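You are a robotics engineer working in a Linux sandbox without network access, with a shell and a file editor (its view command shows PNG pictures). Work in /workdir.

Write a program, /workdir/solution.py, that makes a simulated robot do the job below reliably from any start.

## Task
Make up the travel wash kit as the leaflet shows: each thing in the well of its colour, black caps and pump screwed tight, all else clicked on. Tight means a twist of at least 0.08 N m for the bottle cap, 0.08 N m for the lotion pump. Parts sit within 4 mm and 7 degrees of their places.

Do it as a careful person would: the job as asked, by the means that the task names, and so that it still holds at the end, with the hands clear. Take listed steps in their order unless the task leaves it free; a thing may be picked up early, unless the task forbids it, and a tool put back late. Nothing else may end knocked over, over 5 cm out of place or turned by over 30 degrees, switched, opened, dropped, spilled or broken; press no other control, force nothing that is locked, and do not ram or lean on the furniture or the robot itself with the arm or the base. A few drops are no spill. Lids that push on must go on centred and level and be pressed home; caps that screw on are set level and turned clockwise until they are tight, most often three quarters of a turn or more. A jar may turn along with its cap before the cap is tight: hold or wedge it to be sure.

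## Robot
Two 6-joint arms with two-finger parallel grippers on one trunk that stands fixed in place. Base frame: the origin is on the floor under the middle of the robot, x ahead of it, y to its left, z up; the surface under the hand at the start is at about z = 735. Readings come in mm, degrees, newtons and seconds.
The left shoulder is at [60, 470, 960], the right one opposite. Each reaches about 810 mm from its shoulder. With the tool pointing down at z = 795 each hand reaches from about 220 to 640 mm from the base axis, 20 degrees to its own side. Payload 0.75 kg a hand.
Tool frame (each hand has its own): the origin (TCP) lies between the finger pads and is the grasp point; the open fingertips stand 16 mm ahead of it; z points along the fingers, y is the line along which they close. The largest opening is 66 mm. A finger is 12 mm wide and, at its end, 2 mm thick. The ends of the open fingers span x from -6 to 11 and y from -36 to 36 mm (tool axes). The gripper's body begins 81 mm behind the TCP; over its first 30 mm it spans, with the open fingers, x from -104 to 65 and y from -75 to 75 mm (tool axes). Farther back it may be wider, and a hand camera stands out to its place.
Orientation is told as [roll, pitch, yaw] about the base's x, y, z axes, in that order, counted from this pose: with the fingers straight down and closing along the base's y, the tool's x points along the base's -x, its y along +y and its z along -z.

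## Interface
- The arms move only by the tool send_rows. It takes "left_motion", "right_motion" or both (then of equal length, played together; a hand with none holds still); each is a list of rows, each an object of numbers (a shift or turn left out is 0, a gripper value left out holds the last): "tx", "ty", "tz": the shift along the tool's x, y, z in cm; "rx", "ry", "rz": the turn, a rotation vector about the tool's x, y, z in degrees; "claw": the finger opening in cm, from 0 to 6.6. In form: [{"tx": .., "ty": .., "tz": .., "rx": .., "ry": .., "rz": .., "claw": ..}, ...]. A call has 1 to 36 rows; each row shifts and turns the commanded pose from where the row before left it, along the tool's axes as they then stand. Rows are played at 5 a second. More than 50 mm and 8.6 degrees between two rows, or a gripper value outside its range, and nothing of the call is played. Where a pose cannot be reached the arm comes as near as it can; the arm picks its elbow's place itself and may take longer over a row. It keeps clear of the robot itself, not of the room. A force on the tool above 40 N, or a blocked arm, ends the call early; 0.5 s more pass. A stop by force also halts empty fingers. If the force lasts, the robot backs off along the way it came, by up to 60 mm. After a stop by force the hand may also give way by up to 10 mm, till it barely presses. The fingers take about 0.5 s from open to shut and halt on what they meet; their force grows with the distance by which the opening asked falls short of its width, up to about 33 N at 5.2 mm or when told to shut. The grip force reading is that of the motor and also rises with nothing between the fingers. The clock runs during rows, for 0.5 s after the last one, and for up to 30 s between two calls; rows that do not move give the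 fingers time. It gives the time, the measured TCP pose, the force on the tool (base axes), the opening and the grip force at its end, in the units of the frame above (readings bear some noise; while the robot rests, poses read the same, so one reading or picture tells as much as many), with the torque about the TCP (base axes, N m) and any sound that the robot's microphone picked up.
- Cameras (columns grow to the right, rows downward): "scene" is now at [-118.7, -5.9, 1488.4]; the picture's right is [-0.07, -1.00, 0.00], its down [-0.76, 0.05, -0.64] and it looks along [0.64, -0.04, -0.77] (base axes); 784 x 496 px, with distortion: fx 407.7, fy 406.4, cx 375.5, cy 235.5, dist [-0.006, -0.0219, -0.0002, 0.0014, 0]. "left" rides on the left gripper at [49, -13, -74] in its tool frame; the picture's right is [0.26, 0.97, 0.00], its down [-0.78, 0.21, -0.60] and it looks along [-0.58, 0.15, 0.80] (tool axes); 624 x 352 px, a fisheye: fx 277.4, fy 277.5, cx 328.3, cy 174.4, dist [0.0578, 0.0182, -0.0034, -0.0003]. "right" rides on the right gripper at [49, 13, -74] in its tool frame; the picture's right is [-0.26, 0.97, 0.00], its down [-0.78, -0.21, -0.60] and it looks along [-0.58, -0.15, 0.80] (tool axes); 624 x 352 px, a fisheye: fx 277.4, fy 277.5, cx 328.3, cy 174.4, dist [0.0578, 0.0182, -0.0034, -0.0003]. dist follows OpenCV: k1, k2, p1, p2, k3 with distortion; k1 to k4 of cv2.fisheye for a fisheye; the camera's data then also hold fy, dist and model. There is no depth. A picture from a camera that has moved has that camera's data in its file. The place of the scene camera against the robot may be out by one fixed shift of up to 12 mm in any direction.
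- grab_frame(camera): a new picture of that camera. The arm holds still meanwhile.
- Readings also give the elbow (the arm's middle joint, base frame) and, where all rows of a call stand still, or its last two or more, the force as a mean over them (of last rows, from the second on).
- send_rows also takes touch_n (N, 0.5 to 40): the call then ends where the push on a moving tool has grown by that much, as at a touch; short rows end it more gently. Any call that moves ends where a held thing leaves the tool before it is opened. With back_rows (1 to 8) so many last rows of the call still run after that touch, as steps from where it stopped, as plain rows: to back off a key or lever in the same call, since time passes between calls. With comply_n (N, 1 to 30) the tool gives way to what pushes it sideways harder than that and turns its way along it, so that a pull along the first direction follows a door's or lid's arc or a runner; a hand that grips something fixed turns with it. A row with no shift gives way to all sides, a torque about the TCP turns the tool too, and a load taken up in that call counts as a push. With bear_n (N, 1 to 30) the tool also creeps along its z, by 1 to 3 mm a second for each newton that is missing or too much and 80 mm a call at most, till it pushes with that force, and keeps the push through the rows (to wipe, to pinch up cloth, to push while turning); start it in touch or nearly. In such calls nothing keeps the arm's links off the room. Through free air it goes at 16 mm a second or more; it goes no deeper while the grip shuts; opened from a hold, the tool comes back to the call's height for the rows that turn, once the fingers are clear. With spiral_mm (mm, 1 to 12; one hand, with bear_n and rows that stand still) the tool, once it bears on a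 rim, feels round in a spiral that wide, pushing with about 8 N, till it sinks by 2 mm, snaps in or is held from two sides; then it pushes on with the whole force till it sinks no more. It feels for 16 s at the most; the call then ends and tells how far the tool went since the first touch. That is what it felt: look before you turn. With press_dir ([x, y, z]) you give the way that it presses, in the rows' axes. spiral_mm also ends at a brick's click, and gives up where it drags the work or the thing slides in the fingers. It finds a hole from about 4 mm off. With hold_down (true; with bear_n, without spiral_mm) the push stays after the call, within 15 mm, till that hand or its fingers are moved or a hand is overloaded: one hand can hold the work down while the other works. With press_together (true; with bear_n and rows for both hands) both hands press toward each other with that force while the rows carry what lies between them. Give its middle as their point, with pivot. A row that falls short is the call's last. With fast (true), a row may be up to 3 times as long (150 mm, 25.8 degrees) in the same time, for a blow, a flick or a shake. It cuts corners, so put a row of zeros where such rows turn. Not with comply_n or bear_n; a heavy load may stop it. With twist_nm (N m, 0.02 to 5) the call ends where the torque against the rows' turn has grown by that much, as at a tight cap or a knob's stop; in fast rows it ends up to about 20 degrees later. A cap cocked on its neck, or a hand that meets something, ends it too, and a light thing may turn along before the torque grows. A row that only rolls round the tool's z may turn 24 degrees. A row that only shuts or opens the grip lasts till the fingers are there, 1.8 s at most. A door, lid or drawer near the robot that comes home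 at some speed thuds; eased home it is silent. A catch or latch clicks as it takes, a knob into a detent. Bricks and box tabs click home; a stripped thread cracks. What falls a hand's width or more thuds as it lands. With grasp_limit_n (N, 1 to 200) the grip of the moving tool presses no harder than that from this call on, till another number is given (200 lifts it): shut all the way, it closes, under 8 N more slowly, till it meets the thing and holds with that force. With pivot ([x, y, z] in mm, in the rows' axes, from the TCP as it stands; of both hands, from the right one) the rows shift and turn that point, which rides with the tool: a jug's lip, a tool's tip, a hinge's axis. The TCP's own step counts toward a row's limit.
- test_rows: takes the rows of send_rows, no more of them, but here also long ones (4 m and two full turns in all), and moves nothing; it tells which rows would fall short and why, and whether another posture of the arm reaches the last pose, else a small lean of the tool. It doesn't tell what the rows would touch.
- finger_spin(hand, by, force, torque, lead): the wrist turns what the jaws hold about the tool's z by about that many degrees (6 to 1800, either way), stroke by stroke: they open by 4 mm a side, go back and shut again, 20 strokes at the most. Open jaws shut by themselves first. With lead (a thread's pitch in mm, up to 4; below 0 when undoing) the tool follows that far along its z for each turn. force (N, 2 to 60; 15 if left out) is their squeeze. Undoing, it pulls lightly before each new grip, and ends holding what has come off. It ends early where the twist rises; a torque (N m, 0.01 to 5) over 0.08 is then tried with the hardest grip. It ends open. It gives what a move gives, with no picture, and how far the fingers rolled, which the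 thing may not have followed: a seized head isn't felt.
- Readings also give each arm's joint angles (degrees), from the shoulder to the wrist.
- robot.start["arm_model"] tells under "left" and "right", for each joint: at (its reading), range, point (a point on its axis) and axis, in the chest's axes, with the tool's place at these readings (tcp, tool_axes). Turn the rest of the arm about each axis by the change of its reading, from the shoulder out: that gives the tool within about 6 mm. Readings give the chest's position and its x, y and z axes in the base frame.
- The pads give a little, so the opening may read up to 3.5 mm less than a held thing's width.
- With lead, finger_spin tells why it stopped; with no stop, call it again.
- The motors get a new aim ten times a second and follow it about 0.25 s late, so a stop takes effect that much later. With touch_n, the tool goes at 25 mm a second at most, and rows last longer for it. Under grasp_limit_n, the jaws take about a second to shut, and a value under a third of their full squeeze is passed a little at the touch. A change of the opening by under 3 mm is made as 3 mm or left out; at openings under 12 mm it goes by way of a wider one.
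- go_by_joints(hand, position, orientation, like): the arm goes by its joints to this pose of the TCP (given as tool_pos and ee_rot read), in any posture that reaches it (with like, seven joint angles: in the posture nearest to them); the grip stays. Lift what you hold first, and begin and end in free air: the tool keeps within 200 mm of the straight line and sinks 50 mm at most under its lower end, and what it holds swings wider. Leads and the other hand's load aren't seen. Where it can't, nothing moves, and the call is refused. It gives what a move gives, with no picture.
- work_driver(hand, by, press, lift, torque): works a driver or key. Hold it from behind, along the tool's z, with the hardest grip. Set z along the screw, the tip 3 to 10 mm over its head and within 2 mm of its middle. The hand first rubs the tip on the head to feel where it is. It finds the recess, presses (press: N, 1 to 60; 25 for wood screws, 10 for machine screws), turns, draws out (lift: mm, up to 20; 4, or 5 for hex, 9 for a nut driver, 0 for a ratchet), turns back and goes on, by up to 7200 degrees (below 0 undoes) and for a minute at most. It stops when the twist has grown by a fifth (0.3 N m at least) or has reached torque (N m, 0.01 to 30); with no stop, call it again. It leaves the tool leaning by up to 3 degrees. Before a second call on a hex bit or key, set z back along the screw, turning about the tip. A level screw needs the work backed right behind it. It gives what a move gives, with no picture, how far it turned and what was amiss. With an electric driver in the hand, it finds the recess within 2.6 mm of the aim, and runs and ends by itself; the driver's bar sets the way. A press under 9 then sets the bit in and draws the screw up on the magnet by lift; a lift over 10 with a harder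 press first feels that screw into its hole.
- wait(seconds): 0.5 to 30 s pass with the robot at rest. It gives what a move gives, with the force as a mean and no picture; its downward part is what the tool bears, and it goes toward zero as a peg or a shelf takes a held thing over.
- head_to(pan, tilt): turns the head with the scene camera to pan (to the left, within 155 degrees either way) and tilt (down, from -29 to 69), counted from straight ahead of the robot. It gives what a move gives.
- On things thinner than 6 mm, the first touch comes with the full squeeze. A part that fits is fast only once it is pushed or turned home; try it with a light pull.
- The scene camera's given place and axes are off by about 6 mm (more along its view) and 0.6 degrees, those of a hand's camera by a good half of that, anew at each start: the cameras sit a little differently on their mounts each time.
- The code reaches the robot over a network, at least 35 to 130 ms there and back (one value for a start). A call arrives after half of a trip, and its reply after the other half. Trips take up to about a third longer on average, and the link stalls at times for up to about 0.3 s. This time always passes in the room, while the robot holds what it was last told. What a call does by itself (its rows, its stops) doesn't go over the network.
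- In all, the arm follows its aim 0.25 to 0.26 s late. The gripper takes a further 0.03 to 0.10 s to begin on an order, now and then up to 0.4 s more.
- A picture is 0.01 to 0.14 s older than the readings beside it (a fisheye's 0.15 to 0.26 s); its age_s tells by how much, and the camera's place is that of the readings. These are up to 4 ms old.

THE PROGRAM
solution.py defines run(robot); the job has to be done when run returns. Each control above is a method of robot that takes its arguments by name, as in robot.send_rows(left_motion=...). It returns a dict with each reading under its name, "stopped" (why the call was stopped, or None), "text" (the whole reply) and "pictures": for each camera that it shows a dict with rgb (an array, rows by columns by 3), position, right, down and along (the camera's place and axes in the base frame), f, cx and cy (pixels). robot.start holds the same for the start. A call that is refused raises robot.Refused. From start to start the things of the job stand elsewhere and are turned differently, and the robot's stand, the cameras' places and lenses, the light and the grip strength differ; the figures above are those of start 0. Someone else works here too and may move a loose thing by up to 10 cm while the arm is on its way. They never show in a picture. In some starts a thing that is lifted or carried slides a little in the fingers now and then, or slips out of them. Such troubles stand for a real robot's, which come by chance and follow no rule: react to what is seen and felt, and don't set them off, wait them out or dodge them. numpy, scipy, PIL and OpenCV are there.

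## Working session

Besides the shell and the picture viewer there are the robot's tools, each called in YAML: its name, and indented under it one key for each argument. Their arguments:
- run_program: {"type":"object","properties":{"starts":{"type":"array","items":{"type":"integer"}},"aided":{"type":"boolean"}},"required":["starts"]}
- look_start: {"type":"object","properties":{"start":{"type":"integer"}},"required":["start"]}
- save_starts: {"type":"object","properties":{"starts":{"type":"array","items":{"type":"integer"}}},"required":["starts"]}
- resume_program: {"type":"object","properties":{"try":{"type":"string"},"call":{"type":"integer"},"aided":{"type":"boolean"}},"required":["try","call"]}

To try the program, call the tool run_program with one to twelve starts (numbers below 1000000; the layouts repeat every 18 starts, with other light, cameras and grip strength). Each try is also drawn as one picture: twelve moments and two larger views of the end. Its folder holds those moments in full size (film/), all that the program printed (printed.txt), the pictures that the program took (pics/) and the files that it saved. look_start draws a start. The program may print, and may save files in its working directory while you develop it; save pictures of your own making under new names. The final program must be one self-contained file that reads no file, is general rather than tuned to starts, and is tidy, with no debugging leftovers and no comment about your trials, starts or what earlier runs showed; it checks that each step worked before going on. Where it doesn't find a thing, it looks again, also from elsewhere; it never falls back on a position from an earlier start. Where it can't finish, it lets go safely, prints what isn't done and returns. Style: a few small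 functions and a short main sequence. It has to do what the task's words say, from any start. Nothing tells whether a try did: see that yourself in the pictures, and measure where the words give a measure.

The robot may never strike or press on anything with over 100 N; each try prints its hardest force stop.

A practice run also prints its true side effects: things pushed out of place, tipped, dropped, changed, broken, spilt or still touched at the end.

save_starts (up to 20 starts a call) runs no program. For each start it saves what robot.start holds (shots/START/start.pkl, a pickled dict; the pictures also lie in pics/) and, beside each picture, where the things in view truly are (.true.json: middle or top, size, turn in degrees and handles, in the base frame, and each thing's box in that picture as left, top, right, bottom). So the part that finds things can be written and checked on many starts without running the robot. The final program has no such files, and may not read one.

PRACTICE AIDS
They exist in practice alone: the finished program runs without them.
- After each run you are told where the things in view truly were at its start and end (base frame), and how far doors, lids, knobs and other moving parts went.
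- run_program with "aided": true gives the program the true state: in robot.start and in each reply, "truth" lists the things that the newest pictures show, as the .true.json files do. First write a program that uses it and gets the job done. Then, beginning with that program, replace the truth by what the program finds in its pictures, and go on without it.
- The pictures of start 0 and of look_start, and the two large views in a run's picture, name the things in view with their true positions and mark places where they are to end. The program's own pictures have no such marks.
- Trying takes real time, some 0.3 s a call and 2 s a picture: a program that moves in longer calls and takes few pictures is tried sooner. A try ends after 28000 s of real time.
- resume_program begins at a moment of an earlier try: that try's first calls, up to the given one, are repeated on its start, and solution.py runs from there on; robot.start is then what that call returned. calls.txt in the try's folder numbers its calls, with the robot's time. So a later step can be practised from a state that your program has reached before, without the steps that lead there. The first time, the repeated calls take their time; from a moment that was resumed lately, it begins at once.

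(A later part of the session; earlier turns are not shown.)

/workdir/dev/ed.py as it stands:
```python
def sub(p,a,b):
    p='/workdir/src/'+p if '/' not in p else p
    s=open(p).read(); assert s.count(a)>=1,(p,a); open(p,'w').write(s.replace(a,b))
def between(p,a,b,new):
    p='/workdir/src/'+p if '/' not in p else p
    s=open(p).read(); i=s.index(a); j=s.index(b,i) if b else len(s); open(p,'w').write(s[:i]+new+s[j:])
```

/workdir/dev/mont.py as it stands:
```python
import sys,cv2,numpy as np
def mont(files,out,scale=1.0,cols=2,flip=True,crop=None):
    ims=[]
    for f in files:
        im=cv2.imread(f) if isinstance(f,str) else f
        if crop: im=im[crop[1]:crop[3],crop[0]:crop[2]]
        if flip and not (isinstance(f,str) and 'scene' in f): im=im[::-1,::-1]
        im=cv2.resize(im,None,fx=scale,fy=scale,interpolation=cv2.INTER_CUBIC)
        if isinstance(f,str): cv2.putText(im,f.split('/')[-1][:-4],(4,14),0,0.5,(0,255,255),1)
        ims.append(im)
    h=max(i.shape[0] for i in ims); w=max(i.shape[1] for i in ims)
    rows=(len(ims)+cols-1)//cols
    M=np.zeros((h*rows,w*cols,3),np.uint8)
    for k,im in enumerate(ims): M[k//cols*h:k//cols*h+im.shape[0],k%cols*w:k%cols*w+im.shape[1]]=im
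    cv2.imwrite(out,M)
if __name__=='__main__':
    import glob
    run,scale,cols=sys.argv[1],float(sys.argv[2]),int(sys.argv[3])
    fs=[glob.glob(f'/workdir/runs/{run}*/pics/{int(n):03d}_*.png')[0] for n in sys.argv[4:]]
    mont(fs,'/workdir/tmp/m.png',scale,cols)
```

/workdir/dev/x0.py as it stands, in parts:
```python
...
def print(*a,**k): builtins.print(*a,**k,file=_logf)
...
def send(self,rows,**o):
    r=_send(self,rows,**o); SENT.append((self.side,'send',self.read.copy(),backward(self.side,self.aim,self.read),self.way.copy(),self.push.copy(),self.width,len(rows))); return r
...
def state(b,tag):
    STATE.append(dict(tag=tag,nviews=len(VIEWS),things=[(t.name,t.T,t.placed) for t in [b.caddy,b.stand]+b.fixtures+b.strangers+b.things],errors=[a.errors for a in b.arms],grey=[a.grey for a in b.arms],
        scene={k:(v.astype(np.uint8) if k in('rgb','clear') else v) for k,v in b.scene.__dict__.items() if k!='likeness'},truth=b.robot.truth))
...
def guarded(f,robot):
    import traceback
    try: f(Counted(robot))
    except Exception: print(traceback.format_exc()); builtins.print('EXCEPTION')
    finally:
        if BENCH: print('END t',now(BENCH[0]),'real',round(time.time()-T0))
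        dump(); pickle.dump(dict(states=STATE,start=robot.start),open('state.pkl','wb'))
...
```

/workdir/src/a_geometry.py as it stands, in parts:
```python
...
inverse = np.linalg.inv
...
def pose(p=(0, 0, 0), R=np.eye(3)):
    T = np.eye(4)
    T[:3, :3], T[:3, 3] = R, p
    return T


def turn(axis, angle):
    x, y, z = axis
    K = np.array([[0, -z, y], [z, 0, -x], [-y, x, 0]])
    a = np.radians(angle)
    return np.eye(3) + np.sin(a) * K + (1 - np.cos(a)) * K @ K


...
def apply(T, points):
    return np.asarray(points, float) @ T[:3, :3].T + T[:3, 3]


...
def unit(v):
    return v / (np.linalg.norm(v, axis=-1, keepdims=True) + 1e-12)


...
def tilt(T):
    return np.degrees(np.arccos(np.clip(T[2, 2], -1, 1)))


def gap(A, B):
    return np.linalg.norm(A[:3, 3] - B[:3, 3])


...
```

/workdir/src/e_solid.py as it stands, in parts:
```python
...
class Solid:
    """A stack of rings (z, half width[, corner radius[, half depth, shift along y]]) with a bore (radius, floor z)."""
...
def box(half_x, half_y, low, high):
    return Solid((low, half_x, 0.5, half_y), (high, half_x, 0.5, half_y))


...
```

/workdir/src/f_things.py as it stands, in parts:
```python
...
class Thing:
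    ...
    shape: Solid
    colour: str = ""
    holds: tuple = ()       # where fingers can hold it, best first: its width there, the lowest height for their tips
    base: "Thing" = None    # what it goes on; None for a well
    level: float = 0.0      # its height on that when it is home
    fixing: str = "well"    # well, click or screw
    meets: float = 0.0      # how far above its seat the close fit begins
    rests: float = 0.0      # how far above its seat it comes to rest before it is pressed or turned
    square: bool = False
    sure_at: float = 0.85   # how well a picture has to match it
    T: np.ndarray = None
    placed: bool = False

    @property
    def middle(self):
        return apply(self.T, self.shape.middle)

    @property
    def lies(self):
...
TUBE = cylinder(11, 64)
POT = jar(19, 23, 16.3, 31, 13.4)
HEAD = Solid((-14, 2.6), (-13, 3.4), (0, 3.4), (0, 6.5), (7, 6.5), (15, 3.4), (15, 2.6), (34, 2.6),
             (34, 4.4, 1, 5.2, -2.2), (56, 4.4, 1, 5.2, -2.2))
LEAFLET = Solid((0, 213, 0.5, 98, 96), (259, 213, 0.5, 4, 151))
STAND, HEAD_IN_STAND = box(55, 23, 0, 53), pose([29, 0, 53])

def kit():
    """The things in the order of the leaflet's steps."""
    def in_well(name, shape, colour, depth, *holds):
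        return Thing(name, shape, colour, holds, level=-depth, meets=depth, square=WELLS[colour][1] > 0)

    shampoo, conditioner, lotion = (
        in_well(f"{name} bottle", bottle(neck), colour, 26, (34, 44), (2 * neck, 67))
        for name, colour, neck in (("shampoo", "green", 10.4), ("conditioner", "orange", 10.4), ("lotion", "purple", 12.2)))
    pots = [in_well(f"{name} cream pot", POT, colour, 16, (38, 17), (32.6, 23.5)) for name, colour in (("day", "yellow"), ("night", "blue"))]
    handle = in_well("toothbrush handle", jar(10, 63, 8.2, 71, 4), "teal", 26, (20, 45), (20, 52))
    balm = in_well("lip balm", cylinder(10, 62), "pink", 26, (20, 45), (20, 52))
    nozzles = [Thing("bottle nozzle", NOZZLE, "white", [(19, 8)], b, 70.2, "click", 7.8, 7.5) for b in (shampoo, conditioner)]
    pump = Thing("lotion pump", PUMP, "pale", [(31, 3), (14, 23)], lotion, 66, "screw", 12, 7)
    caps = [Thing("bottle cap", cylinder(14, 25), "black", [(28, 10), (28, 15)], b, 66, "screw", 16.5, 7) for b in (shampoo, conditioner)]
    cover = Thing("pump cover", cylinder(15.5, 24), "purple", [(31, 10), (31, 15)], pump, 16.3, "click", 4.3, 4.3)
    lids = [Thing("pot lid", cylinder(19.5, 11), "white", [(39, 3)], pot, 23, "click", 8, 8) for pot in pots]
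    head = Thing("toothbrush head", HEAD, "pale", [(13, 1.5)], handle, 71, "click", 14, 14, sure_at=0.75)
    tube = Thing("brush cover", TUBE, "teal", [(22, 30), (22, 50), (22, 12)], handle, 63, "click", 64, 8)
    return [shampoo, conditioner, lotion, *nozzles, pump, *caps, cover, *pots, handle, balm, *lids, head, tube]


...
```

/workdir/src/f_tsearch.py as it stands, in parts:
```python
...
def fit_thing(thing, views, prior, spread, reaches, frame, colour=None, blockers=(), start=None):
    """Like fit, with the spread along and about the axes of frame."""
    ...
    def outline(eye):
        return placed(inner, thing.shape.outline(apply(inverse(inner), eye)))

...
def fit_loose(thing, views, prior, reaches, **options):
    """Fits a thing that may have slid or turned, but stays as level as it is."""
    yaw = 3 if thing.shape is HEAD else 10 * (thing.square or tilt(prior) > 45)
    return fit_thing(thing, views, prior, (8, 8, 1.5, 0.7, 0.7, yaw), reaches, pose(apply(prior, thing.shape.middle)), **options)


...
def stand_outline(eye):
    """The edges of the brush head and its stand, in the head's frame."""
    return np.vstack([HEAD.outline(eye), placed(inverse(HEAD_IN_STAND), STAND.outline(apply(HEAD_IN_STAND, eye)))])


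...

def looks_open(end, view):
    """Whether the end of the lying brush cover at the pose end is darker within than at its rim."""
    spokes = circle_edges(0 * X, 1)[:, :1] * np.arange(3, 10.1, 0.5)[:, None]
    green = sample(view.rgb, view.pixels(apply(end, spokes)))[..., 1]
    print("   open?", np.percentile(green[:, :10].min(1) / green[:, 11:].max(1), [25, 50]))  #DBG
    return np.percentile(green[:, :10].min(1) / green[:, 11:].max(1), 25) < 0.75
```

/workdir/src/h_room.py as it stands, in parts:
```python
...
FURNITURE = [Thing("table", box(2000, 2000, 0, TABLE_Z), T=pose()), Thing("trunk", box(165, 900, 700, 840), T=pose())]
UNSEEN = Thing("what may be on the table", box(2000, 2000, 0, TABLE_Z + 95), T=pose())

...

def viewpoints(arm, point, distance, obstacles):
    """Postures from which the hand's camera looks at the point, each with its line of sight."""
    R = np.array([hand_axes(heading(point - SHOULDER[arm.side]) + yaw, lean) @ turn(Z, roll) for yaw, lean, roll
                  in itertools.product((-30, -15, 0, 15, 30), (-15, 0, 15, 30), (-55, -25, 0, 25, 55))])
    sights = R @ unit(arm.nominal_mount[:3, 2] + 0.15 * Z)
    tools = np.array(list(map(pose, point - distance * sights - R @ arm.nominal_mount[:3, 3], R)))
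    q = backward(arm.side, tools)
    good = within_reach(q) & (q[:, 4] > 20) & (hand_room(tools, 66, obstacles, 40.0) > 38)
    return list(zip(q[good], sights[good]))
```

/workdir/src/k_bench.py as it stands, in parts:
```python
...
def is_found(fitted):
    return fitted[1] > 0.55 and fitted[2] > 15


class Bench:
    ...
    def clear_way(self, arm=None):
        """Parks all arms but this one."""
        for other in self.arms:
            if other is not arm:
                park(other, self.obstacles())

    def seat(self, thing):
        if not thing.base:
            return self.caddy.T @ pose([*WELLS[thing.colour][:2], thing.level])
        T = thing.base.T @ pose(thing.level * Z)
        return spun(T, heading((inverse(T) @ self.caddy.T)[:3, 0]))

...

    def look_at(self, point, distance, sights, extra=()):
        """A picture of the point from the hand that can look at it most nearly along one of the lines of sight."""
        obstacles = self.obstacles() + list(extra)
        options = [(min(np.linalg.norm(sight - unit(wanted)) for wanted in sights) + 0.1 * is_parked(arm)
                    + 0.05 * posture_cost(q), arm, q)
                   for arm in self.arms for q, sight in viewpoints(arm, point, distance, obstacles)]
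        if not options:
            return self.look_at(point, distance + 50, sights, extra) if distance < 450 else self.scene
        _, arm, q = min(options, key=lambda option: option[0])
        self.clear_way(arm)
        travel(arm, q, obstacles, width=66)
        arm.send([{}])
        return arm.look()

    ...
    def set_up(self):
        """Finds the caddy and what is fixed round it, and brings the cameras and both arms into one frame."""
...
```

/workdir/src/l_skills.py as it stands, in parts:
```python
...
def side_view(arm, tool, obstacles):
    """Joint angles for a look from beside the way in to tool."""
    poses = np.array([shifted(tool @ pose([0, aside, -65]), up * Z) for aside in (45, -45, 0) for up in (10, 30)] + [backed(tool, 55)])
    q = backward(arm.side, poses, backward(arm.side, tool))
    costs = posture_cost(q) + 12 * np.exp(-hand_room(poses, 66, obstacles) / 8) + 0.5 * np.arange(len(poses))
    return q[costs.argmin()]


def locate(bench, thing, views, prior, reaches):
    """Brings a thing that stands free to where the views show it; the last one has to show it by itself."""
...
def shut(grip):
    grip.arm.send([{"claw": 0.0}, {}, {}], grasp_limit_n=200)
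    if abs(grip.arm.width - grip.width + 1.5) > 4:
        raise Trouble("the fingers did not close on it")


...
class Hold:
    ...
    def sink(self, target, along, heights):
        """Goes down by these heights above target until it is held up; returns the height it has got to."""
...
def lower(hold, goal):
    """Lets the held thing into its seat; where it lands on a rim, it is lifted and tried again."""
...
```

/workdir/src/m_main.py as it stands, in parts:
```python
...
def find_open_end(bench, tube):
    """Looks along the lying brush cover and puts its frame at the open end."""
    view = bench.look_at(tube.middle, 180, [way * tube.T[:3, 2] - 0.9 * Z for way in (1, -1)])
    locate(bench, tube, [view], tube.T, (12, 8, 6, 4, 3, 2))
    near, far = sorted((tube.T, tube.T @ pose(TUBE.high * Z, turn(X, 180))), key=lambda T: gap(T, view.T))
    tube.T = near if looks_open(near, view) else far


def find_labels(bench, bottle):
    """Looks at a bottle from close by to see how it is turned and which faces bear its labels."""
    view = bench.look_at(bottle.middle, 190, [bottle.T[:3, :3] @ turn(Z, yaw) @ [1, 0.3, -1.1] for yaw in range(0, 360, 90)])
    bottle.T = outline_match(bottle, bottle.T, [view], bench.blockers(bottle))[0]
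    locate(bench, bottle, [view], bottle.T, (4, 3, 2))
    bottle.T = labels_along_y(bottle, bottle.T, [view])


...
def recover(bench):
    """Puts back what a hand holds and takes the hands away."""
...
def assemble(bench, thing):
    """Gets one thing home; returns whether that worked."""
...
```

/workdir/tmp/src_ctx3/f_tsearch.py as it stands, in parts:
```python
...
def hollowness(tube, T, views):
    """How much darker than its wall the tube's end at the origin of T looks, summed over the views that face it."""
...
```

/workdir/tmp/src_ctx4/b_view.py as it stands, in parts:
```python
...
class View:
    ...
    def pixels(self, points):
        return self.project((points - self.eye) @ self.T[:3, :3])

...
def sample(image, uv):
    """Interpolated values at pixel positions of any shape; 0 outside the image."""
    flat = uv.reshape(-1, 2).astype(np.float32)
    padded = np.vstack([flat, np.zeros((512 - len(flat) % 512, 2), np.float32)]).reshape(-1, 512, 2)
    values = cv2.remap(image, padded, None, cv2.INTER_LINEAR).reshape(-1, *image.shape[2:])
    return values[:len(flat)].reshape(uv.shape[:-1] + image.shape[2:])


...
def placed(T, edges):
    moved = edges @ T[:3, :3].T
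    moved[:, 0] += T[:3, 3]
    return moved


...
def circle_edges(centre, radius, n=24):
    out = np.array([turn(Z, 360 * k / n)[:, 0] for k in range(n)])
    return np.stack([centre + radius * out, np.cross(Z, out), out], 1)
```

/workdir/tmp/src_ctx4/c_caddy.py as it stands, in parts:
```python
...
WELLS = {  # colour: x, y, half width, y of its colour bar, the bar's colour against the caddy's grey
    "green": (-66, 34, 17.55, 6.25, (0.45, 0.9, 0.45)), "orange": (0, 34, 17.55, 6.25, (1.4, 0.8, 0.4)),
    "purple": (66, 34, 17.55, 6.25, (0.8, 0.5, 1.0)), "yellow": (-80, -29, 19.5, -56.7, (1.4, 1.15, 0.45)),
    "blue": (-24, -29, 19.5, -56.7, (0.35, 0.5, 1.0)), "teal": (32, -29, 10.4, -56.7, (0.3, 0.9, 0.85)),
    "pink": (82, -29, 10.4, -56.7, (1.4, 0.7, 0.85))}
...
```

```bash
cd /workdir && cat src/l_skills.py src/m_main.py; cat dev/x0.py dev/x10.py dev/build.py dev/ed.py
```

```text
# ---------------------------------------------------------------- taking and putting

def side_view(arm, tool, obstacles):
    """Joint angles for a look from beside the way in to tool."""
    poses = np.array([shifted(tool @ pose([0, aside, -65]), up * Z) for aside in (45, -45, 0) for up in (10, 30)] + [backed(tool, 55)])
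    q = backward(arm.side, poses, backward(arm.side, tool))
    costs = posture_cost(q) + 12 * np.exp(-hand_room(poses, 66, obstacles) / 8) + 0.5 * np.arange(len(poses))
    return q[costs.argmin()]


def locate(bench, thing, views, prior, reaches):
    """Brings a thing that stands free to where the views show it; the last one has to show it by itself."""
    blockers = bench.blockers(thing)
    fitted = fit_loose(thing, views[-1:], prior, reaches, blockers=blockers, start=thing.T)
    report(views[-1], thing, prior, fitted)  #DBG
    if not is_found(fitted):
        thing.T = thing.T if thing.placed else None
        raise Trouble("it is not where it was")
    thing.T = fit_loose(thing, views, prior, (6, 4, 3, 2), blockers=blockers, start=fitted[0])[0]


def shut(grip):
    grip.arm.send([{"claw": 0.0}, {}, {}], grasp_limit_n=200)
    if abs(grip.arm.width - grip.width + 1.5) > 4:
        raise Trouble("the fingers did not close on it")


def withdraw(arm, width):
    arm.push = np.zeros(3)
    arm.send([{"claw": min(width, 66) / 10}, {}])
    arm.move(backed(arm.tool, 45), 10, rest=0)


def grasp(bench, thing, grip):
    """Closes in on the thing, looking on the way, and shuts the fingers on it."""
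    arm, prior, views = grip.arm, thing.T, []
    bench.clear_way(arm)
    travel(arm, side_view(arm, prior @ grip.hand, bench.obstacles()), bench.obstacles(), width=grip.opening)
    for back in (45, 14, 0):
        views.append(arm.look())
        locate(bench, thing, views, prior, (14, 10, 8, 6, 4, 3, 2) if back > 20 else (8, 6, 4, 3, 2))
        tool = thing.T @ grip.hand
        if back > 20:
            arm.move(backed(tool, back + 10))
        arm.glide(backed(tool, back), tool[:3, 2], 7)
    shut(grip)
    show(arm, "   gripped", tool)  #DBG


class Hold:
    """A thing in the fingers of an arm, which have centred it and lined it up with their faces."""

    def __init__(self, bench, thing, grip):
        self.bench, self.thing, self.grip, self.arm, self.taken_from = bench, thing, grip, grip.arm, thing.T
        found = inverse(grip.arm.tool) @ thing.T
        axis = unit(found[:3, 2] * [1, 0, 1])
        self.pinch = pose(FINGERTIP, np.column_stack([np.cross(Y, axis), Y, axis]))
        spin = heading(self.pinch[:3, :3].T @ found[:3, 0])
        height = apply(inverse(found), FINGERTIP)[2]
        origin = apply(found, height * Z) * [1, 0, 1] - height * axis
        self.held = self.first = spun(pose(origin, self.pinch[:3, :3]), 90 * round(spin / 90) if grip.on_flats else spin)

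    @property
    def is_lost(self):
        return self.arm.width < self.grip.width / 2

    def check(self, view, spread=(0.4, 0.4, 2, 0.4, 2)):
        """Finds how the thing lies in the fingers now."""
        tool = self.arm.tool
        self.thing.T, pinch = tool @ self.held, tool @ self.pinch
        if self.is_lost:
            raise Trouble("it slipped out of the fingers")
        spin = 0.3 if self.grip.on_flats else 2
        if not self.bench.see(self.thing, view, tool @ self.first, (*spread, spin), pinch):
            slid = [nudged(pinch, (x, 0, z, 0, angle, 0)) @ inverse(pinch) @ self.thing.T
                    for x, z, angle in itertools.product((0, -4, 4), (0, -5, 5), (0, -10, 10))]
            if not self.bench.see(self.thing, view, self.thing.T, (3, 0.4, 5, 0.4, 10, spin), pinch, slid):
                raise Trouble("it is not in the fingers as it should be")
            self.first = inverse(tool) @ self.thing.T
        self.held = inverse(tool) @ self.thing.T

    def tool_for(self, T):
        return T @ inverse(self.held)

    def travel(self, tool):
        load = apply(self.held, self.thing.shape.hull())
        travel(self.arm, backward(self.arm.side, tool), self.bench.obstacles(self.thing), load)

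    def sink(self, target, along, heights):
        """Goes down by these heights above target until it is held up; returns the height it has got to."""
        for height in heights:
            self.arm.advance(shifted(target, height * Z), along, 2.5)
            show(self.arm, f"   down {height:.0f}", target)  #DBG
            if self.arm.tool[2, 3] - target[2, 3] > height + 3:
                break
        return self.arm.tool[2, 3] - target[2, 3]

    def let_go(self):
        self.thing.T, self.bench.hold = self.arm.tool @ self.held, None
        withdraw(self.arm, self.grip.opening)


def take(bench, thing, grip):
    grasp(bench, thing, grip)
    hold = bench.hold = Hold(bench, thing, grip)
    grip.arm.move(shifted(grip.arm.tool, 50 * Z), 8, rest=2)
    hold.check(grip.arm.look(), (0.7, 0.5, 0.7, 0.4, 2))
    hold.first = hold.held
    return hold


def set_down(hold, goal):
    """Puts the held thing down outside the caddy."""
    arm = hold.arm
    hold.travel(shifted(hold.tool_for(goal), 35 * Z))
    with contextlib.suppress(Trouble):
        hold.check(arm.look())
    target = hold.tool_for(goal)
    for height in (22, 16):
        arm.glide(shifted(target, height * Z), -Z)
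    hold.sink(target, -Z, (9, 3, -3))
    hold.let_go()
    hold.thing.T = pose([*hold.thing.T[:2, 3], goal[2, 3]], goal[:3, :3])


def lower(hold, goal):
    """Lets the held thing into its seat; where it lands on a rim, it is lifted and tried again."""
    bench, thing, arm = hold.bench, hold.thing, hold.arm
    spin, target = heading((inverse(bench.seat(thing)) @ goal)[:3, 0]), hold.tool_for(goal)
    slant, lead = arm.slant(target), bench.entry(thing) - thing.meets

    def above(height):
        return shifted(target, (thing.meets + height) * Z + min(height, 16) * (slant - Z))

    hold.travel(above(max(lead + 22, 30)))
    heights = [lead + 10, lead + 3] if lead > 12 else []
    for farther in (0, 0, 1.2, -1.2, 0, 2.4, -2.4):
        for height in heights + [15, 9, 5.5, 2.5]:
            if height > 8:
                view = arm.look()
                hold.check(view)
                bench.see_caddy(view)
                if thing.base:
                    bench.see_stack(thing.base, view)
                target = hold.tool_for(spun(bench.seat(thing), spin))
                target = shifted(target, farther * unit((thing.T[:3, 3] - view.eye) * [1, 1, 0]))
            arm.glide(above(height), -slant)
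        if hold.sink(target, -slant, (*np.arange(thing.meets - 5, thing.rests, -7), thing.rests - 3)) < thing.rests + 2:
            return target
        snap(arm, "blocked")  #DBG
        arm.move(above(24), 6, rest=2)
        heights = []
    raise Trouble("it does not go into its seat")


def press(arm, target):
    """Pushes straight down, harder each time, until something snaps."""
    for force in range(6, 31, 4):
        arm.push = -force * Z
        stopped = arm.advance(pose([*target[:2, 3], arm.tool[2, 3] - 1], target[:3, :3]), -arm.slant(target), rest=2)
        show(arm, f"   press {force}", target)  #DBG
        arm.drift[:2] += 0.7 * (arm.tool - target)[:2, 3]
        if stopped or any(word in arm.reply["text"] for word in ("snap", "click")):
            break
    arm.push = np.zeros(3)
    arm.advance(pose([*target[:2, 3], arm.tool[2, 3]], target[:3, :3]), -arm.slant(target))
    show(arm, "   eased", target)  #DBG


# ---------------------------------------------------------------- screwing

PITCH = 3.0
STOP_TWIST, TIGHT_READING = 0.04, 0.28  # N m: beyond the joints' friction, and together with it


def swing(arm, T, hand, angles, sinks=0.0, **options):
    """Carries the hand, whose pose is given in the frame T, through these turns about its axis."""
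    path = [arm.q]
    for angle, depth in zip(angles, np.linspace(0, sinks, len(angles))):
        path.append(backward(arm.side, shifted(spun(T, angle), -depth * Z) @ hand, path[-1]))
    if not within_reach(np.array(path[1:])).all():
        raise Trouble("out of reach")
    return arm.follow(path[2:], **options)


def stroke(arm, T, hand, span, sinks):
    """Turns what the fingers hold clockwise, bearing down so that the caddy stays; returns how far, and whether it resisted."""
    arm.push = -8 * Z
    arm.follow([arm.q])
    stopped = swing(arm, T, hand, np.linspace(0, -span, int(span / 5) + 2), sinks, twist_nm=STOP_TWIST)
    turned, twist = -heading((inverse(T) @ arm.tool @ inverse(hand))[:3, 0]), arm.reply[f"{arm.side}_moment"][2]
    show(arm, f"   stroke {turned:.0f}", shifted(spun(T, -turned), -sinks * Z) @ hand)  #DBG
    arm.push = np.zeros(3)
    arm.follow([arm.q], rest=0)
    return turned, bool(stopped) or twist > TIGHT_READING


def screw(bench, thing):
    """Turns the thing on, in short strokes toward the end of its thread, until two in a row meet its resistance."""
    grip, first, span = plan_strokes(bench, thing)
    arm, hand, level = grip.arm, grip.hand, bench.seat(thing)[2, 3]
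    left = np.clip(thing.T[2, 3] - level, 0, thing.rests) * 360 / PITCH
    thing.T, resisted = spun(pose(thing.T[:3, 3]), first), 0
    grasp(bench, thing, grip)
    while left > -600:
        T, angle = spun(pose(thing.T[:3, 3]), first), np.clip(left + 20, 30, span)
        turned, resists = stroke(arm, T, hand, angle, np.clip(left, 0, angle) * PITCH / 360)
        left, resisted = left - max(turned, 10), resisted + 1 if resists and left < 150 else 0
        print("      left", round(left), resists); tr(bench, thing.name, thing.base.name, "caddy")  #DBG
        thing.T = T = pose([*T[:2, 3], level + max(left, 0) * PITCH / 360], T[:3, :3])
        if resisted == 2:
            return withdraw(arm, grip.opening)
        arm.send([{"claw": grip.opening / 10}])
        swing(arm, T, backed(hand, 7), np.linspace(-turned, 0, int(abs(turned) / 7) + 2), rest=2)
        bench.see(thing, arm.look(), T, (3, 3, 0.3, 0, 0, 0))
        step, thing.T = pose((thing.T - T)[:3, 3] * [1, 1, 0]), T
        bench.move_caddy(step)
        arm.glide(thing.T @ hand, (T @ hand)[:3, 2], 7)
        shut(grip)
    raise Trouble("it does not get tight")
# ---------------------------------------------------------------- the job

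def find_open_end(bench, tube):
    """Looks along the lying brush cover and puts its frame at the open end."""
    view = bench.look_at(tube.middle, 180, [way * tube.T[:3, 2] - 0.9 * Z for way in (1, -1)])
    locate(bench, tube, [view], tube.T, (12, 8, 6, 4, 3, 2))
    near, far = sorted((tube.T, tube.T @ pose(TUBE.high * Z, turn(X, 180))), key=lambda T: gap(T, view.T))
    tube.T = near if looks_open(near, view) else far


def find_labels(bench, bottle):
    """Looks at a bottle from close by to see how it is turned and which faces bear its labels."""
    view = bench.look_at(bottle.middle, 190, [bottle.T[:3, :3] @ turn(Z, yaw) @ [1, 0.3, -1.1] for yaw in range(0, 360, 90)])
    bottle.T = outline_match(bottle, bottle.T, [view], bench.blockers(bottle))[0]
    locate(bench, bottle, [view], bottle.T, (4, 3, 2))
    bottle.T = labels_along_y(bottle, bottle.T, [view])


def put_in(bench, thing):
    """Carries the thing from the table to its seat, with a stop on the way where one grip can't do it."""
    if thing.T is None:
        raise Trouble("it is nowhere to be seen")
    if thing.shape is TUBE and thing.lies:
        find_open_end(bench, thing)
    if thing.square:
        find_labels(bench, thing)
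    for _ in range(3):
        grip, goal, final = plan_carry(bench, thing)
        hold = take(bench, thing, grip)
        if final:
            break
        set_down(hold, goal)
    else:
        raise Trouble("no grip reaches both it and its place")
    target = lower(hold, goal)
    if thing.fixing == "click":
        press(grip.arm, target)
    hold.let_go()
    thing.placed = True
    if thing.fixing == "screw":
        thing.T = shifted(bench.seat(thing), thing.rests * Z)


def push_home(bench, thing):
    grip = plan_grip(bench, thing)
    grasp(bench, thing, grip)
    press(grip.arm, grip.arm.tool)
    withdraw(grip.arm, grip.opening)


def inspect(bench, thing):
    """Makes sure that the thing sits in its seat."""
    for aside in (0, -0.6, 0.6):
        view = bench.look_at(bench.seat(thing)[:3, 3] + thing.shape.high / 2 * Z, 200, [bench.caddy.T[:3, :3] @ [aside, 1, -0.9]])
        bench.see_caddy(view, (0, -4, 4))
        if thing.base:
            bench.see_stack(thing.base, view)
        seat = spun(bench.seat(thing), heading((inverse(bench.seat(thing)) @ thing.T)[:3, 0]))
        if bench.see(thing, view, seat, (0.4, 0.4, 4, 1.5, 1.5, thing.square), starts=(seat, shifted(seat, thing.rests * Z))):
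            print("   INSPECT", thing.name, (thing.T - seat)[:3, 3], round(tilt(thing.T), 1)); tr(bench, thing.name)  #DBG
            if gap(thing.T, seat) > 2.5 or tilt(thing.T) > 6:
                raise Trouble("it is not home")
            return
    thing.placed, thing.T = False, None
    raise Trouble("it is not in its place")


def recover(bench):
    """Puts back what a hand holds and takes the hands away."""
    hold = bench.hold
    if hold and not hold.is_lost:
        with contextlib.suppress(Trouble):
            set_down(hold, hold.taken_from)
    if bench.hold:
        hold.thing.T = bench.hold = None
    for arm in bench.arms:
        if not is_parked(arm):
            with contextlib.suppress(Trouble):
                withdraw(arm, arm.width + 12)


def assemble(bench, thing):
    """Gets one thing home; returns whether that worked."""
    for attempt in range(6):
        try:
            if not thing.placed:
                bench.survey(closely=attempt > 1)
                put_in(bench, thing)
            elif thing.fixing != "screw":
                push_home(bench, thing)
            if thing.fixing == "screw":
                screw(bench, thing)
            inspect(bench, thing)
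            return True
        except Trouble as trouble:
            print(f"{thing.name}: {trouble}")
            recover(bench)
    return False


def run(robot):
    bench = Bench(robot)
    to_do = list(bench.things)
    try:
        bench.set_up()
        while to_do and assemble(bench, to_do[0]):
            to_do.pop(0)
        bench.clear_way()
    except (Trouble, robot.Refused) as trouble:
        print(trouble)
        recover(bench)
    print("Not done: " + ", ".join(thing.name for thing in to_do) if to_do else "The kit is made up.")
import pickle, time
np.set_printoptions(precision=2, suppress=True, linewidth=220)
LOG=[]
import builtins
_logf=open('log.txt','a',buffering=1)
def print(*a,**k): builtins.print(*a,**k,file=_logf)
def show(arm,tag,target=None):
    r=arm.reply; s=arm.side; T=arm.tool
    aimq=backward(s,arm.aim,arm.read)
    txt=[l for l in r['text'].split('\n') if any(w in l.lower() for w in ('sound','click','heard','felt','went','stop','thud','crack'))]
    print(tag,'t',r['time'],'p',T[:3,3],*(('err',T[:3,3]-target[:3,3],to_rotvec(T[:3,:3]@target[:3,:3].T)) if target is not None else ()),'F',np.array(r.get(s+'_mean force',r[s+'_contact_force'])),'M',np.array(r[s+'_moment']),'w',arm.width,r[s+'_grip_force'],r['stopped'] or '')
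    LOG.append((tag,dict(side=s,read=arm.read.copy(),q=arm.q,aim=arm.aim.copy(),aimq=aimq,target=target,way=arm.way.copy(),r={k:v for k,v in r.items() if k not in('truth','pictures')})))
def dump(): pickle.dump(SENT,open('sent.pkl','wb')); pickle.dump(LOG,open('log.pkl','wb')); pickle.dump((VIEWS,DRAWN),open('views.pkl','wb'))
NPIC=[0]
def draw(view,thing,T):
    E=placed(T,thing.shape.outline(apply(inverse(T),view.eye))); im=cv2.resize(np.clip((view.rgb[...,::-1]/255)**.75*255,0,255).astype(np.uint8),None,fx=2,fy=2,interpolation=cv2.INTER_CUBIC)
    uv=view.pixels(E[:,0])*2+.5
    for u in uv: cv2.circle(im,(int(u[0]*16),int(u[1]*16)),10,(255,0,0),-1,cv2.LINE_AA,4)
    c=np.clip(uv.mean(0),[250,220],[998,484]).astype(int) if len(uv) else np.array([624,352])
    im=im[c[1]-220:c[1]+220,c[0]-250:c[0]+250][::-1,::-1].copy(); cv2.putText(im,f'{NPIC[0]} {thing.name}',(4,16),0,.55,(0,255,255),1)
    cv2.imwrite(f'o{NPIC[0]:03d}.jpg',im); DRAWN.append((len(VIEWS)-1,thing.name,T)); print('        ^o',NPIC[0]); NPIC[0]+=1
DRAWN=[]
class Counted:
    def __init__(s,robot,n=0): s.robot=robot; s.start=robot.start; s.Refused=robot.Refused; s.n=n; s.truth=None
    def __getattr__(s,k):
        f=getattr(s.robot,k)
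        def g(**kw):
            s.n+=1; r=f(**kw); s.truth=r.get('truth',s.truth)
            if k!='grab_frame':
                for l in r['text'].split('\n'):
                    if not any(l.startswith(w) for w in ('left_','right_','time','chest','head pan','Truly','truly')) and l.strip() and 'joints allow' not in l: print('      TEXT',s.n,l[:260])
            return r
        return g
def report(view,thing,prior,fitted):
    T,share,count=fitted
    print("      see",thing.name,(T-prior)[:3,3],to_rotvec(T[:3,:3]@prior[:3,:3].T),round(share,2),count); draw(view,thing,T)
VIEWS=[]
_look=Arm.look
def look(self):
    v=_look(self); w=copy.copy(v); w.rgb=np.clip(v.rgb+.5,0,255).astype(np.uint8); w.clear=v.clear.astype(np.uint8); w.n=NPIC[0]; w.__dict__.pop('likeness',0); w.side=self.side; VIEWS.append(w.__dict__); return v
Arm.look=look
def snap(a,tag=''):
    v=a.look(); im=cv2.resize(np.clip((v.rgb[...,::-1]/255)**.75*255,0,255).astype(np.uint8),None,fx=2,fy=2,interpolation=cv2.INTER_CUBIC)
    c=np.clip(v.pixels(apply(a.tool,FINGERTIP))*2,[250,220],[998,484]).astype(int)
    im=im[c[1]-220:c[1]+220,c[0]-250:c[0]+250][::-1,::-1].copy(); cv2.putText(im,f'{NPIC[0]} {tag}',(4,16),0,.55,(0,255,255),1)
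    cv2.imwrite(f'o{NPIC[0]:03d}.jpg',im); print('      #o',NPIC[0],tag); NPIC[0]+=1; return v

SENT=[]
_send=Arm.send
def send(self,rows,**o):
    r=_send(self,rows,**o); SENT.append((self.side,'send',self.read.copy(),backward(self.side,self.aim,self.read),self.way.copy(),self.push.copy(),self.width,len(rows))); return r
Arm.send=send
_anchor=Arm.anchor
def anchor(self):
    _anchor(self); SENT.append((self.side,'anchor',self.read.copy(),backward(self.side,self.aim,self.read),self.way.copy(),self.push.copy(),self.width,0))
Arm.anchor=anchor
def tr(b,*names):
    print('   TRUTH',*[f"{t['name'][:12]} {t['centre']} y{t['yaw']} t{t['tilt']};" for t in b.robot.truth if any(n in t['name'] for n in names) and t['centre'][2]>750]) if getattr(b.robot,'truth',None) else 0

_run=run; _assemble=assemble; _set_up=Bench.set_up; STATE=[]; BENCH=[]
def state(b,tag):
    STATE.append(dict(tag=tag,nviews=len(VIEWS),things=[(t.name,t.T,t.placed) for t in [b.caddy,b.stand]+b.fixtures+b.strangers+b.things],errors=[a.errors for a in b.arms],grey=[a.grey for a in b.arms],
        scene={k:(v.astype(np.uint8) if k in('rgb','clear') else v) for k,v in b.scene.__dict__.items() if k!='likeness'},truth=b.robot.truth))
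def now(b): return max(a.reply['time'] for a in b.arms)
def assemble(b,th):
    print('=====',th.name,'t',now(b),'call',b.robot.n,'real',round(time.time()-T0)); state(b,th.name); ok=_assemble(b,th); return ok
def set_up(b):
    BENCH.append(b); _set_up(b); state(b,'set up')
Bench.set_up=set_up
T0=time.time()
def guarded(f,robot):
    import traceback
    try: f(Counted(robot))
    except Exception: print(traceback.format_exc()); builtins.print('EXCEPTION')
    finally:
        if BENCH: print('END t',now(BENCH[0]),'real',round(time.time()-T0))
        dump(); pickle.dump(dict(states=STATE,start=robot.start),open('state.pkl','wb'))
def run(robot): guarded(_run,robot)
def second_half(robot):
    b=Bench(robot); b.set_up()
    for t in b.things[:3]: b.fixtures.insert(0,Thing('virtual',box(17,17,0,100),T=b.seat(t)))
    for t in b.things[9:]:
        try: assemble(b,t)
        except robot.Refused as e: print('REFUSED',e); recover(b)
    b.clear_way(); state(b,'end')
def run(robot): guarded(second_half,robot)
import glob,sys
parts=[open(f).read().rstrip('\n') for f in sorted(glob.glob('/workdir/src/*.py'))]+[open('/workdir/dev/'+f+'.py').read() for f in sys.argv[1:] if f!='final']
s='\n\n\n'.join(parts)+'\n'
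if 'final' in sys.argv: s=''.join(l for l in s.splitlines(True) if '#DBG' not in l)
compile(s,'solution.py','exec'); open('/workdir/solution.py','w').write(s); print(len(s.splitlines()),'lines')
def sub(p,a,b):
    p='/workdir/src/'+p if '/' not in p else p
    s=open(p).read(); assert s.count(a)>=1,(p,a); open(p,'w').write(s.replace(a,b))
def between(p,a,b,new):
    p='/workdir/src/'+p if '/' not in p else p
    s=open(p).read(); i=s.index(a); j=s.index(b,i) if b else len(s); open(p,'w').write(s[:i]+new+s[j:])
```

```bash
cd /workdir && cat dev/h2.py; cat dev/off.py; cat dev/pr.sh; cat dev/om2.py; cat dev/x9.py; ls runs | tail -8
```

```text
import sys,pickle; sys.path.insert(0,'/workdir/dev')
from off import *
SETS={S:([mkview(v) for v in vs][:3],T,St) for S,(vs,T,St) in pickle.load(open('/workdir/tmp/head.pkl','rb')).items()}
names='dz dy r z1 z2 r2 rn sn z3 hw hd s z4 z5 hb bd z6'.split()
p=dict(dz=0,dy=1.,sn=0,r=7,z1=8,z2=15,r2=3.,rn=2.5,z3=37,hw=4.5,hd=1.7,s=0.8,z4=38,z5=56,hb=3.7,bd=7.5,z6=58)
def solid(p):
    p=p|{k:p[k]+p['dz'] for k in ('z3','z4','z5','z6')}|{'s':p['s']+p['dy'],'bd':p['bd']-p['dy']}; nk=(p['rn'],p['rn'],p['rn'],p['sn']+p['dy']); back=p['s']+p['hd']; dep=(back+p['bd'])/2
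    plate=(p['hw'],1,p['hd'],p['s']); br=(p['hb'],1,dep,back-dep)
    return Solid((0,p['r']-.7),(.7,p['r']),(p['z1'],p['r']),(p['z2'],p['r2']),(p['z2'],*nk),(p['z3'],*nk),(p['z3'],*plate),(p['z4'],*plate),(p['z4'],*br),(p['z5'],*br),(p['z5'],*plate),(p['z6']-1,*plate),(p['z6'],p['hw']-1,.8,p['hd']-.5,p['s']))
poses={}
for S,(vs,T,St) in SETS.items():
    f=best_fit(fit(vs,STAND.outline,spun(St,a),(5,5,5,0,0,5),(14,10,8,6,4,3,2)) for a in (-4,0,4)); print(S,'stand',f[0][:3,3],heading(f[0][:3,0]),f[1:])
    poses[S]=pose(T[:3,3],turn(Z,heading(T[:3,0])))
def score(p,refit=False,show=False):
    sh=solid(p); tot=0
    for S,(vs,_,_) in SETS.items():
        T,share,n=fit(vs,sh.outline,poses[S],(3,3,3,3,3,4),(8,5,3,2) if refit else (4,3))
        if refit: poses[S]=T
        if show: print(S,T[:3,3],to_rotvec(T[:3,:3]),round(share,2),n,round(fit.grow,2))
        e=[]
        for v in vs:
            E=placed(T,sh.outline(apply(inverse(T),v.eye))); uv,nr,seen,found=find_edges(v,E,4)
            e.append((np.exp(-.5*(np.sum((v.pixels(E[:,0])-uv)*nr,1)/SIG)**2)*found)[seen])
        tot+=np.concatenate(e).mean()
    return tot/4
SIG=2; score(p,True,True)
for step,SIG in ((1.5,2),(1,1.5),(.6,1),(.4,.7)):
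    best=score(p,True)
    for k in names:
        d=step*(1 if 'z' in k else .5)
        for sg in (1,-1):
            while (s:=score(q:=p|{k:p[k]+sg*d}))>best+1e-3 and q['z4']>=q['z3'] and q['z5']<=q['z6']-1: best,p=s,q
    print(step,round(best,3),{k:round(v,1) for k,v in p.items()},flush=True)
score(p,True,True); sh=solid(p); pics=[]
for S,(vs,_,_) in SETS.items():
    T=poses[S]
    for v in vs[1:3]:
        im=overlay(v,placed(T,sh.outline(apply(inverse(T),v.eye))),scale=4); c=(v.pixels(apply(T,28*Z))*4).astype(int)
        pics.append(cv2.copyMakeBorder(im,340,340,180,180,0)[c[1]:c[1]+680,c[0]:c[0]+360][::-1,::-1])
mont(pics,'/workdir/tmp/m.png',.65,8,flip=False)
# offline bench from a run's state.pkl
import sys,pickle; sys.path.insert(0,'/workdir/dev')
from lib import *
class FakeRobot:
    class Refused(Exception): pass
    def __init__(s,start): s.start=start
def load(run,k=0):
    run=sorted(glob.glob(f'/workdir/runs/{run}'))[-1]
    P=pickle.load(open(run+'/state.pkl','rb')); V,_=pickle.load(open(run+'/views.pkl','rb'))
    st=P['states'][k] if isinstance(k,int) else [s for s in P['states'] if s['tag']==k][0]
    b=Bench(FakeRobot(P['start']))
    b.fixtures=[Thing('leaflet',LEAFLET),Thing('leaflet',LEAFLET),Thing('wall',box(100,2000,0,2000))]
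    for t,(n,T,p) in zip([b.caddy,b.stand]+b.fixtures+b.strangers+b.things,st['things']): t.T,t.placed=T,p
    for a,e,g in zip(b.arms,st['errors'],st['grey']): a.errors,a.grey=e,g
    b.scene=mkview(st['scene']); own,other=b.fixtures[:2]
    on_table, aside = TABLE[..., 0] > own.T[0, 3] - 335, other.T[1, 3] - TABLE[..., 1]
    b.ours, b.theirs = on_table & (aside > 170), on_table & (aside < 350)
    b.views=[mkview(v) for v in V]; b.truth=P['start'].get('truth',[]); b.P=P; b.run=run
    for v in b.views:
        a=b.arms[v.side=='right']; v.T=a.camera(v.read,a.errors); v.grey=a.grey
    return b
def show_all(b,v,things,scale=2):
    im=None
    for th in things:
        if th.T is not None and th.shape.high<500: im=overlay(v,placed(th.T,th.shape.outline(apply(inverse(th.T),v.eye))),scale=scale,im=im)
    return im
#!/bin/bash
# usage: pr.sh RUN [grep -v pattern]
python3 - "$@" <<'P'
import sys,glob,re
t=open(glob.glob(f'/workdir/runs/{sys.argv[1]}*')[0]+'/log.txt').read()
t=re.sub(r'\n\s+\^o (\d+)',r' o\1',t); t=re.sub(r'\[\s+','[',t); t=re.sub(r'(?<=\S)  +',' ',t); t=re.sub(r' \]',']',t)
for l in t.split('\n'):
    if len(sys.argv)>2 and re.search(sys.argv[2],l): continue
    print(l[:260])
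P
# om2.py scale cols RUN:n-m ...
import sys,glob; sys.path.insert(0,'/workdir/dev')
from mont import mont
import cv2
ims=[]
for a in sys.argv[3:]:
    r,ns=a.split(':'); run=glob.glob(f'/workdir/runs/*_start{r}')[-1] if r.isdigit() else glob.glob(f'/workdir/runs/{r}*')[0]
    if r.isdigit(): run=sorted(glob.glob(f'/workdir/runs/*_start{r}'))[-1]
    for n in ns.split(','):
        ims+=[cv2.imread(f'{run}/o{k:03d}.jpg') for k in range(int(n.split('-')[0]),int(n.split('-')[-1])+1)]
mont(ims,'/workdir/tmp/m.png',float(sys.argv[1]),int(sys.argv[2]),flip=False)
def only_set_up(robot):
    b=Bench(robot); b.set_up(); tube=b.things[-1]
    find_open_end(b,tube); b.survey(); state(b,'end')
def run(robot): guarded(only_set_up,robot)
022_start32
022_start33
022_start34
022_start35
023_start36
023_start38
023_start40
023_start42
```

View /workdir/start0/pics/000_scene.png

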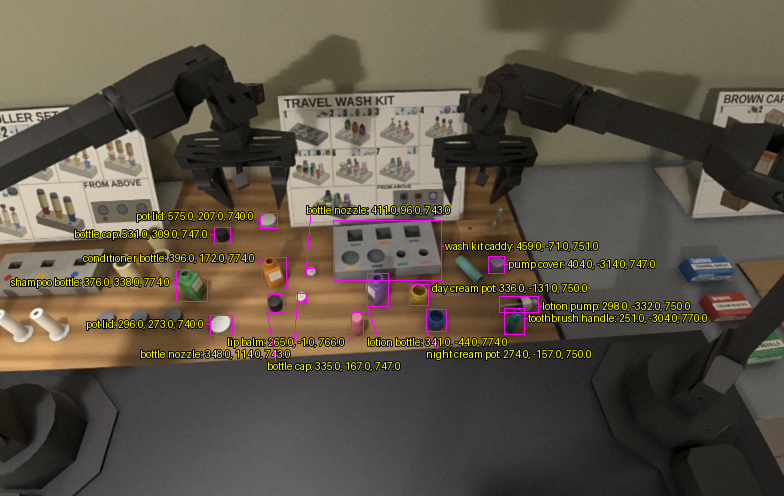

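```bash
cd /workdir && cat > tmp/e1.py <<'E'
import sys; sys.path.insert(0,'/workdir/dev')
from ed import *
# things
between('f_things.py','HEAD = Solid(','LEAFLET','''NECK, PLATE, BRISTLES = (2.7, 2.7, 2.7, 1.4), (4.5, 1, 1.9, 2.5), (3.4, 1, 5.25, -0.85)
HEAD = Solid((-14, 2.6), (-13, 3.4), (0, 3.4), (0, 6.3), (0.7, 7), (6.5, 7), (15.5, 3.8), (15.5, *NECK), (36.5, *NECK),
             (36.5, *PLATE), (38, *PLATE), (38, *BRISTLES), (55.1, *BRISTLES), (55.1, *PLATE), (56.5, *PLATE))
''')
sub('f_things.py','box(55, 23, 0, 53), pose([29, 0, 53])','box(55, 23, 0, 51.3), pose([29, 0, 51.3])')
sub('f_things.py','''    square: bool = False
''','''    square: bool = False
    squeeze: float = 200.0  # the hardest grip that it bears
''')
sub('f_things.py','''    def in_well(name, shape, colour, depth, *holds):
        return Thing(name, shape, colour, holds, level=-depth, meets=depth, square=WELLS[colour][1] > 0)
''','''    def in_well(name, shape, colour, depth, *holds, **more):
        return Thing(name, shape, colour, holds, level=-depth, meets=depth, square=WELLS[colour][1] > 0, **more)
''')
sub('f_things.py','''    pots = [in_well(f"{name} cream pot", POT, colour, 16, (38, 17), (32.6, 23.5)) for name, colour in (("day", "yellow"), ("night", "blue"))]
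''','''    pots = [in_well(f"{name} cream pot", POT, colour, 12.6, (38, 15), (32.6, 23.5), squeeze=10)
            for name, colour in (("day", "yellow"), ("night", "blue"))]
''')
sub('f_things.py','[(13, 1.5)]','[(14, 1.5)]')
# head in stand
sub('f_tsearch.py','''    return np.vstack([HEAD.outline(eye), placed(inverse(HEAD_IN_STAND), STAND.outline(apply(HEAD_IN_STAND, eye)))])
''','''    head = HEAD.outline(eye)
    return np.vstack([head[head[:, 0, 2] > 0], placed(inverse(HEAD_IN_STAND), STAND.outline(apply(HEAD_IN_STAND, eye)))])
''')
sub('f_tsearch.py','''    yaw = 3 if thing.shape is HEAD else 10 * (thing.square or tilt(prior) > 45)
    return fit_thing(thing, views, prior, (8, 8, 1.5, 0.7, 0.7, yaw), reaches''','''    lean, yaw = (1.5, 3) if thing.shape is HEAD else (0.7, 10 * (thing.square or tilt(prior) > 45))
    return fit_thing(thing, views, prior, (8, 8, 1.5, lean, lean, yaw), reaches''')
between('f_tsearch.py','def looks_open(',None,'''def hollowness(end, view):
    """How much darker than its rim the end of the lying brush cover at the pose end is within."""
    spokes = circle_edges(0 * X, 1)[:, :1] * np.arange(3, 10.1, 0.5)[:, None]
    green = sample(view.rgb, view.pixels(apply(end, spokes)))[..., 1]
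    return 1 - np.percentile(green[:, :10].min(1) / green[:, 11:].max(1), 25)
''')
between('m_main.py','def find_open_end(','def find_labels(','''def find_open_end(bench, tube):
    """Looks along the lying brush cover, from its other end too if need be, and puts its frame at the open end."""
    ends, ways = [], (1, -1)
    while len(ends) < 2 and all(0.1 < hollow < 0.42 for hollow, _ in ends):
        view = bench.look_at(tube.middle, 180, [way * tube.T[:3, 2] - 0.8 * Z for way in ways], rolls=ANY_ROLL)
        locate(bench, tube, [view], tube.T, (12, 8, 6, 4, 3, 2))
        tube.T, ways = min(tube.T, reversed_tube(tube.T), key=lambda T: gap(T, view.T)), (-1,)
        ends.append((hollowness(tube.T, view), tube.T))
        print("   hollow", ends[-1][0], "sight", unit(tube.middle - view.eye) @ tube.T[:3, :3])  #DBG
    hollow, T = max(ends, key=lambda end: end[0])
    tube.T = T if hollow > 0.2 else reversed_tube(ends[0][1])


def reversed_tube(T):
    return T @ pose(TUBE.high * Z, turn(X, 180))


''')
sub('h_room.py','def viewpoints(arm, point, distance, obstacles):','def viewpoints(arm, point, distance, obstacles, rolls=SMALL_ROLL):')
sub('h_room.py','(-15, 0, 15, 30), (-55, -25, 0, 25, 55))])','(-15, 0, 15, 30), rolls)])')
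sub('h_room.py','''UNSEEN = ''','''SMALL_ROLL, ANY_ROLL = (-55, -25, 0, 25, 55), range(-150, 151, 25)
UNSEEN = ''')
sub('k_bench.py','def look_at(self, point, distance, sights, extra=()):','def look_at(self, point, distance, sights, extra=(), rolls=SMALL_ROLL):')
sub('k_bench.py','viewpoints(arm, point, distance, obstacles)]','viewpoints(arm, point, distance, obstacles, rolls)]')
sub('k_bench.py','self.look_at(point, distance + 50, sights, extra)','self.look_at(point, distance + 50, sights, extra, rolls)')
sub('k_bench.py','return fitted[1] > 0.55 and fitted[2] > 15','return fitted[1] > 0.5 and fitted[2] > 15')
# grip
sub('l_skills.py','''def shut(grip):
    grip.arm.send([{"claw": 0.0}, {}, {}], grasp_limit_n=200)
    if abs(grip.arm.width - grip.width + 1.5) > 4:''','''def shut(thing, grip):
    grip.arm.send([{"claw": 0.0}, {}, {}], grasp_limit_n=thing.squeeze)
    if abs(grip.arm.width - grip.width + 1.5) > 4:''')
sub('l_skills.py','    shut(grip)\n','    shut(thing, grip)\n')
sub('l_skills.py','> height + 3:','> height + 6:')
sub('l_skills.py','hold.sink(target, -Z, (9, 3, -3))','hold.sink(target, -Z, (9, 4, -1, -5))')
sub('l_skills.py','''        if hold.sink(target, -slant, (*np.arange(thing.meets - 5, thing.rests, -7), thing.rests - 3)) < thing.rests + 2:
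''','''        depths = np.linspace(thing.meets - 4, thing.rests - 6, int((thing.meets - thing.rests) / 6) + 2)
        if hold.sink(target, -slant, depths) < max(thing.rests + 2.5, thing.meets - 9):
''')
sub('l_skills.py','for farther in (0, 0, 1.2, -1.2, 0, 2.4, -2.4):','for farther in RETRY_SHIFTS:')
sub('l_skills.py','def side_view(','RETRY_SHIFTS = (0, 0, 1.2, -1.2, 2.4, -2.4)  # along the line of sight, where the camera judges worst\n\n\ndef side_view(')
sub('m_main.py','range(6):','range(ATTEMPTS):')
sub('m_main.py','def find_open_end(','ATTEMPTS = 6\n\n\ndef find_open_end(')
sub('/workdir/dev/x0.py',"'joints allow' not in l","'joints allow' not in l and 'stops so far' not in l.lower()")
E
python3 tmp/e1.py && cat > dev/x10.py <<'E'
ATTEMPTS=2; RETRY_SHIFTS=(0,0)
def second_half(robot):
    b=Bench(robot); b.set_up()
    for t in b.things[:3]: b.fixtures.insert(0,Thing('virtual',box(17,17,0,100),T=b.seat(t)))
    for t in b.things[9:]:
        if t.base and not t.base.placed: continue
        try: assemble(b,t)
        except robot.Refused as e: print('REFUSED',e); recover(b)
    b.clear_way(); state(b,'end')
def run(robot): guarded(second_half,robot)
E
grep -h "TEXT" runs/023_start36/log.txt | cut -c1-120 | sed 's/TEXT [0-9]*//' | sort | uniq -c | sort -rn | head -20; python3 dev/build.py x0 x10; grep -n "looks_open" -r src dev/*.py
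```

```text
    136        stops so far: 1, the hardest at 49 N
      1        stopped in row 4 (right hand): the force on the tool passed its limit at 49 N (the readings are from aft
      1        heard: snap
      1        heard: crack
1813 lines
```

```bash
cd /workdir && cat > tmp/e1.py <<'E'
import sys; sys.path.insert(0,'/workdir/dev')
from ed import *
sub('m_main.py','tube.T = T if hollow > 0.2 else reversed_tube(ends[0][1])','tube.T = T if hollow > 0.1 else reversed_tube(T)')
E
python3 tmp/e1.py; cat > dev/x11.py <<'E'
ATTEMPTS=2; RETRY_SHIFTS=(0,0)
def whole(robot):
    b=Bench(robot); b.set_up()
    for t in b.things:
        if t.base and not t.base.placed: continue
        try: assemble(b,t)
        except robot.Refused as e: print('REFUSED',e); recover(b)
    b.clear_way(); state(b,'end')
def run(robot): guarded(whole,robot)
E
python3 dev/build.py x0 x10
```

```text
1813 lines
```

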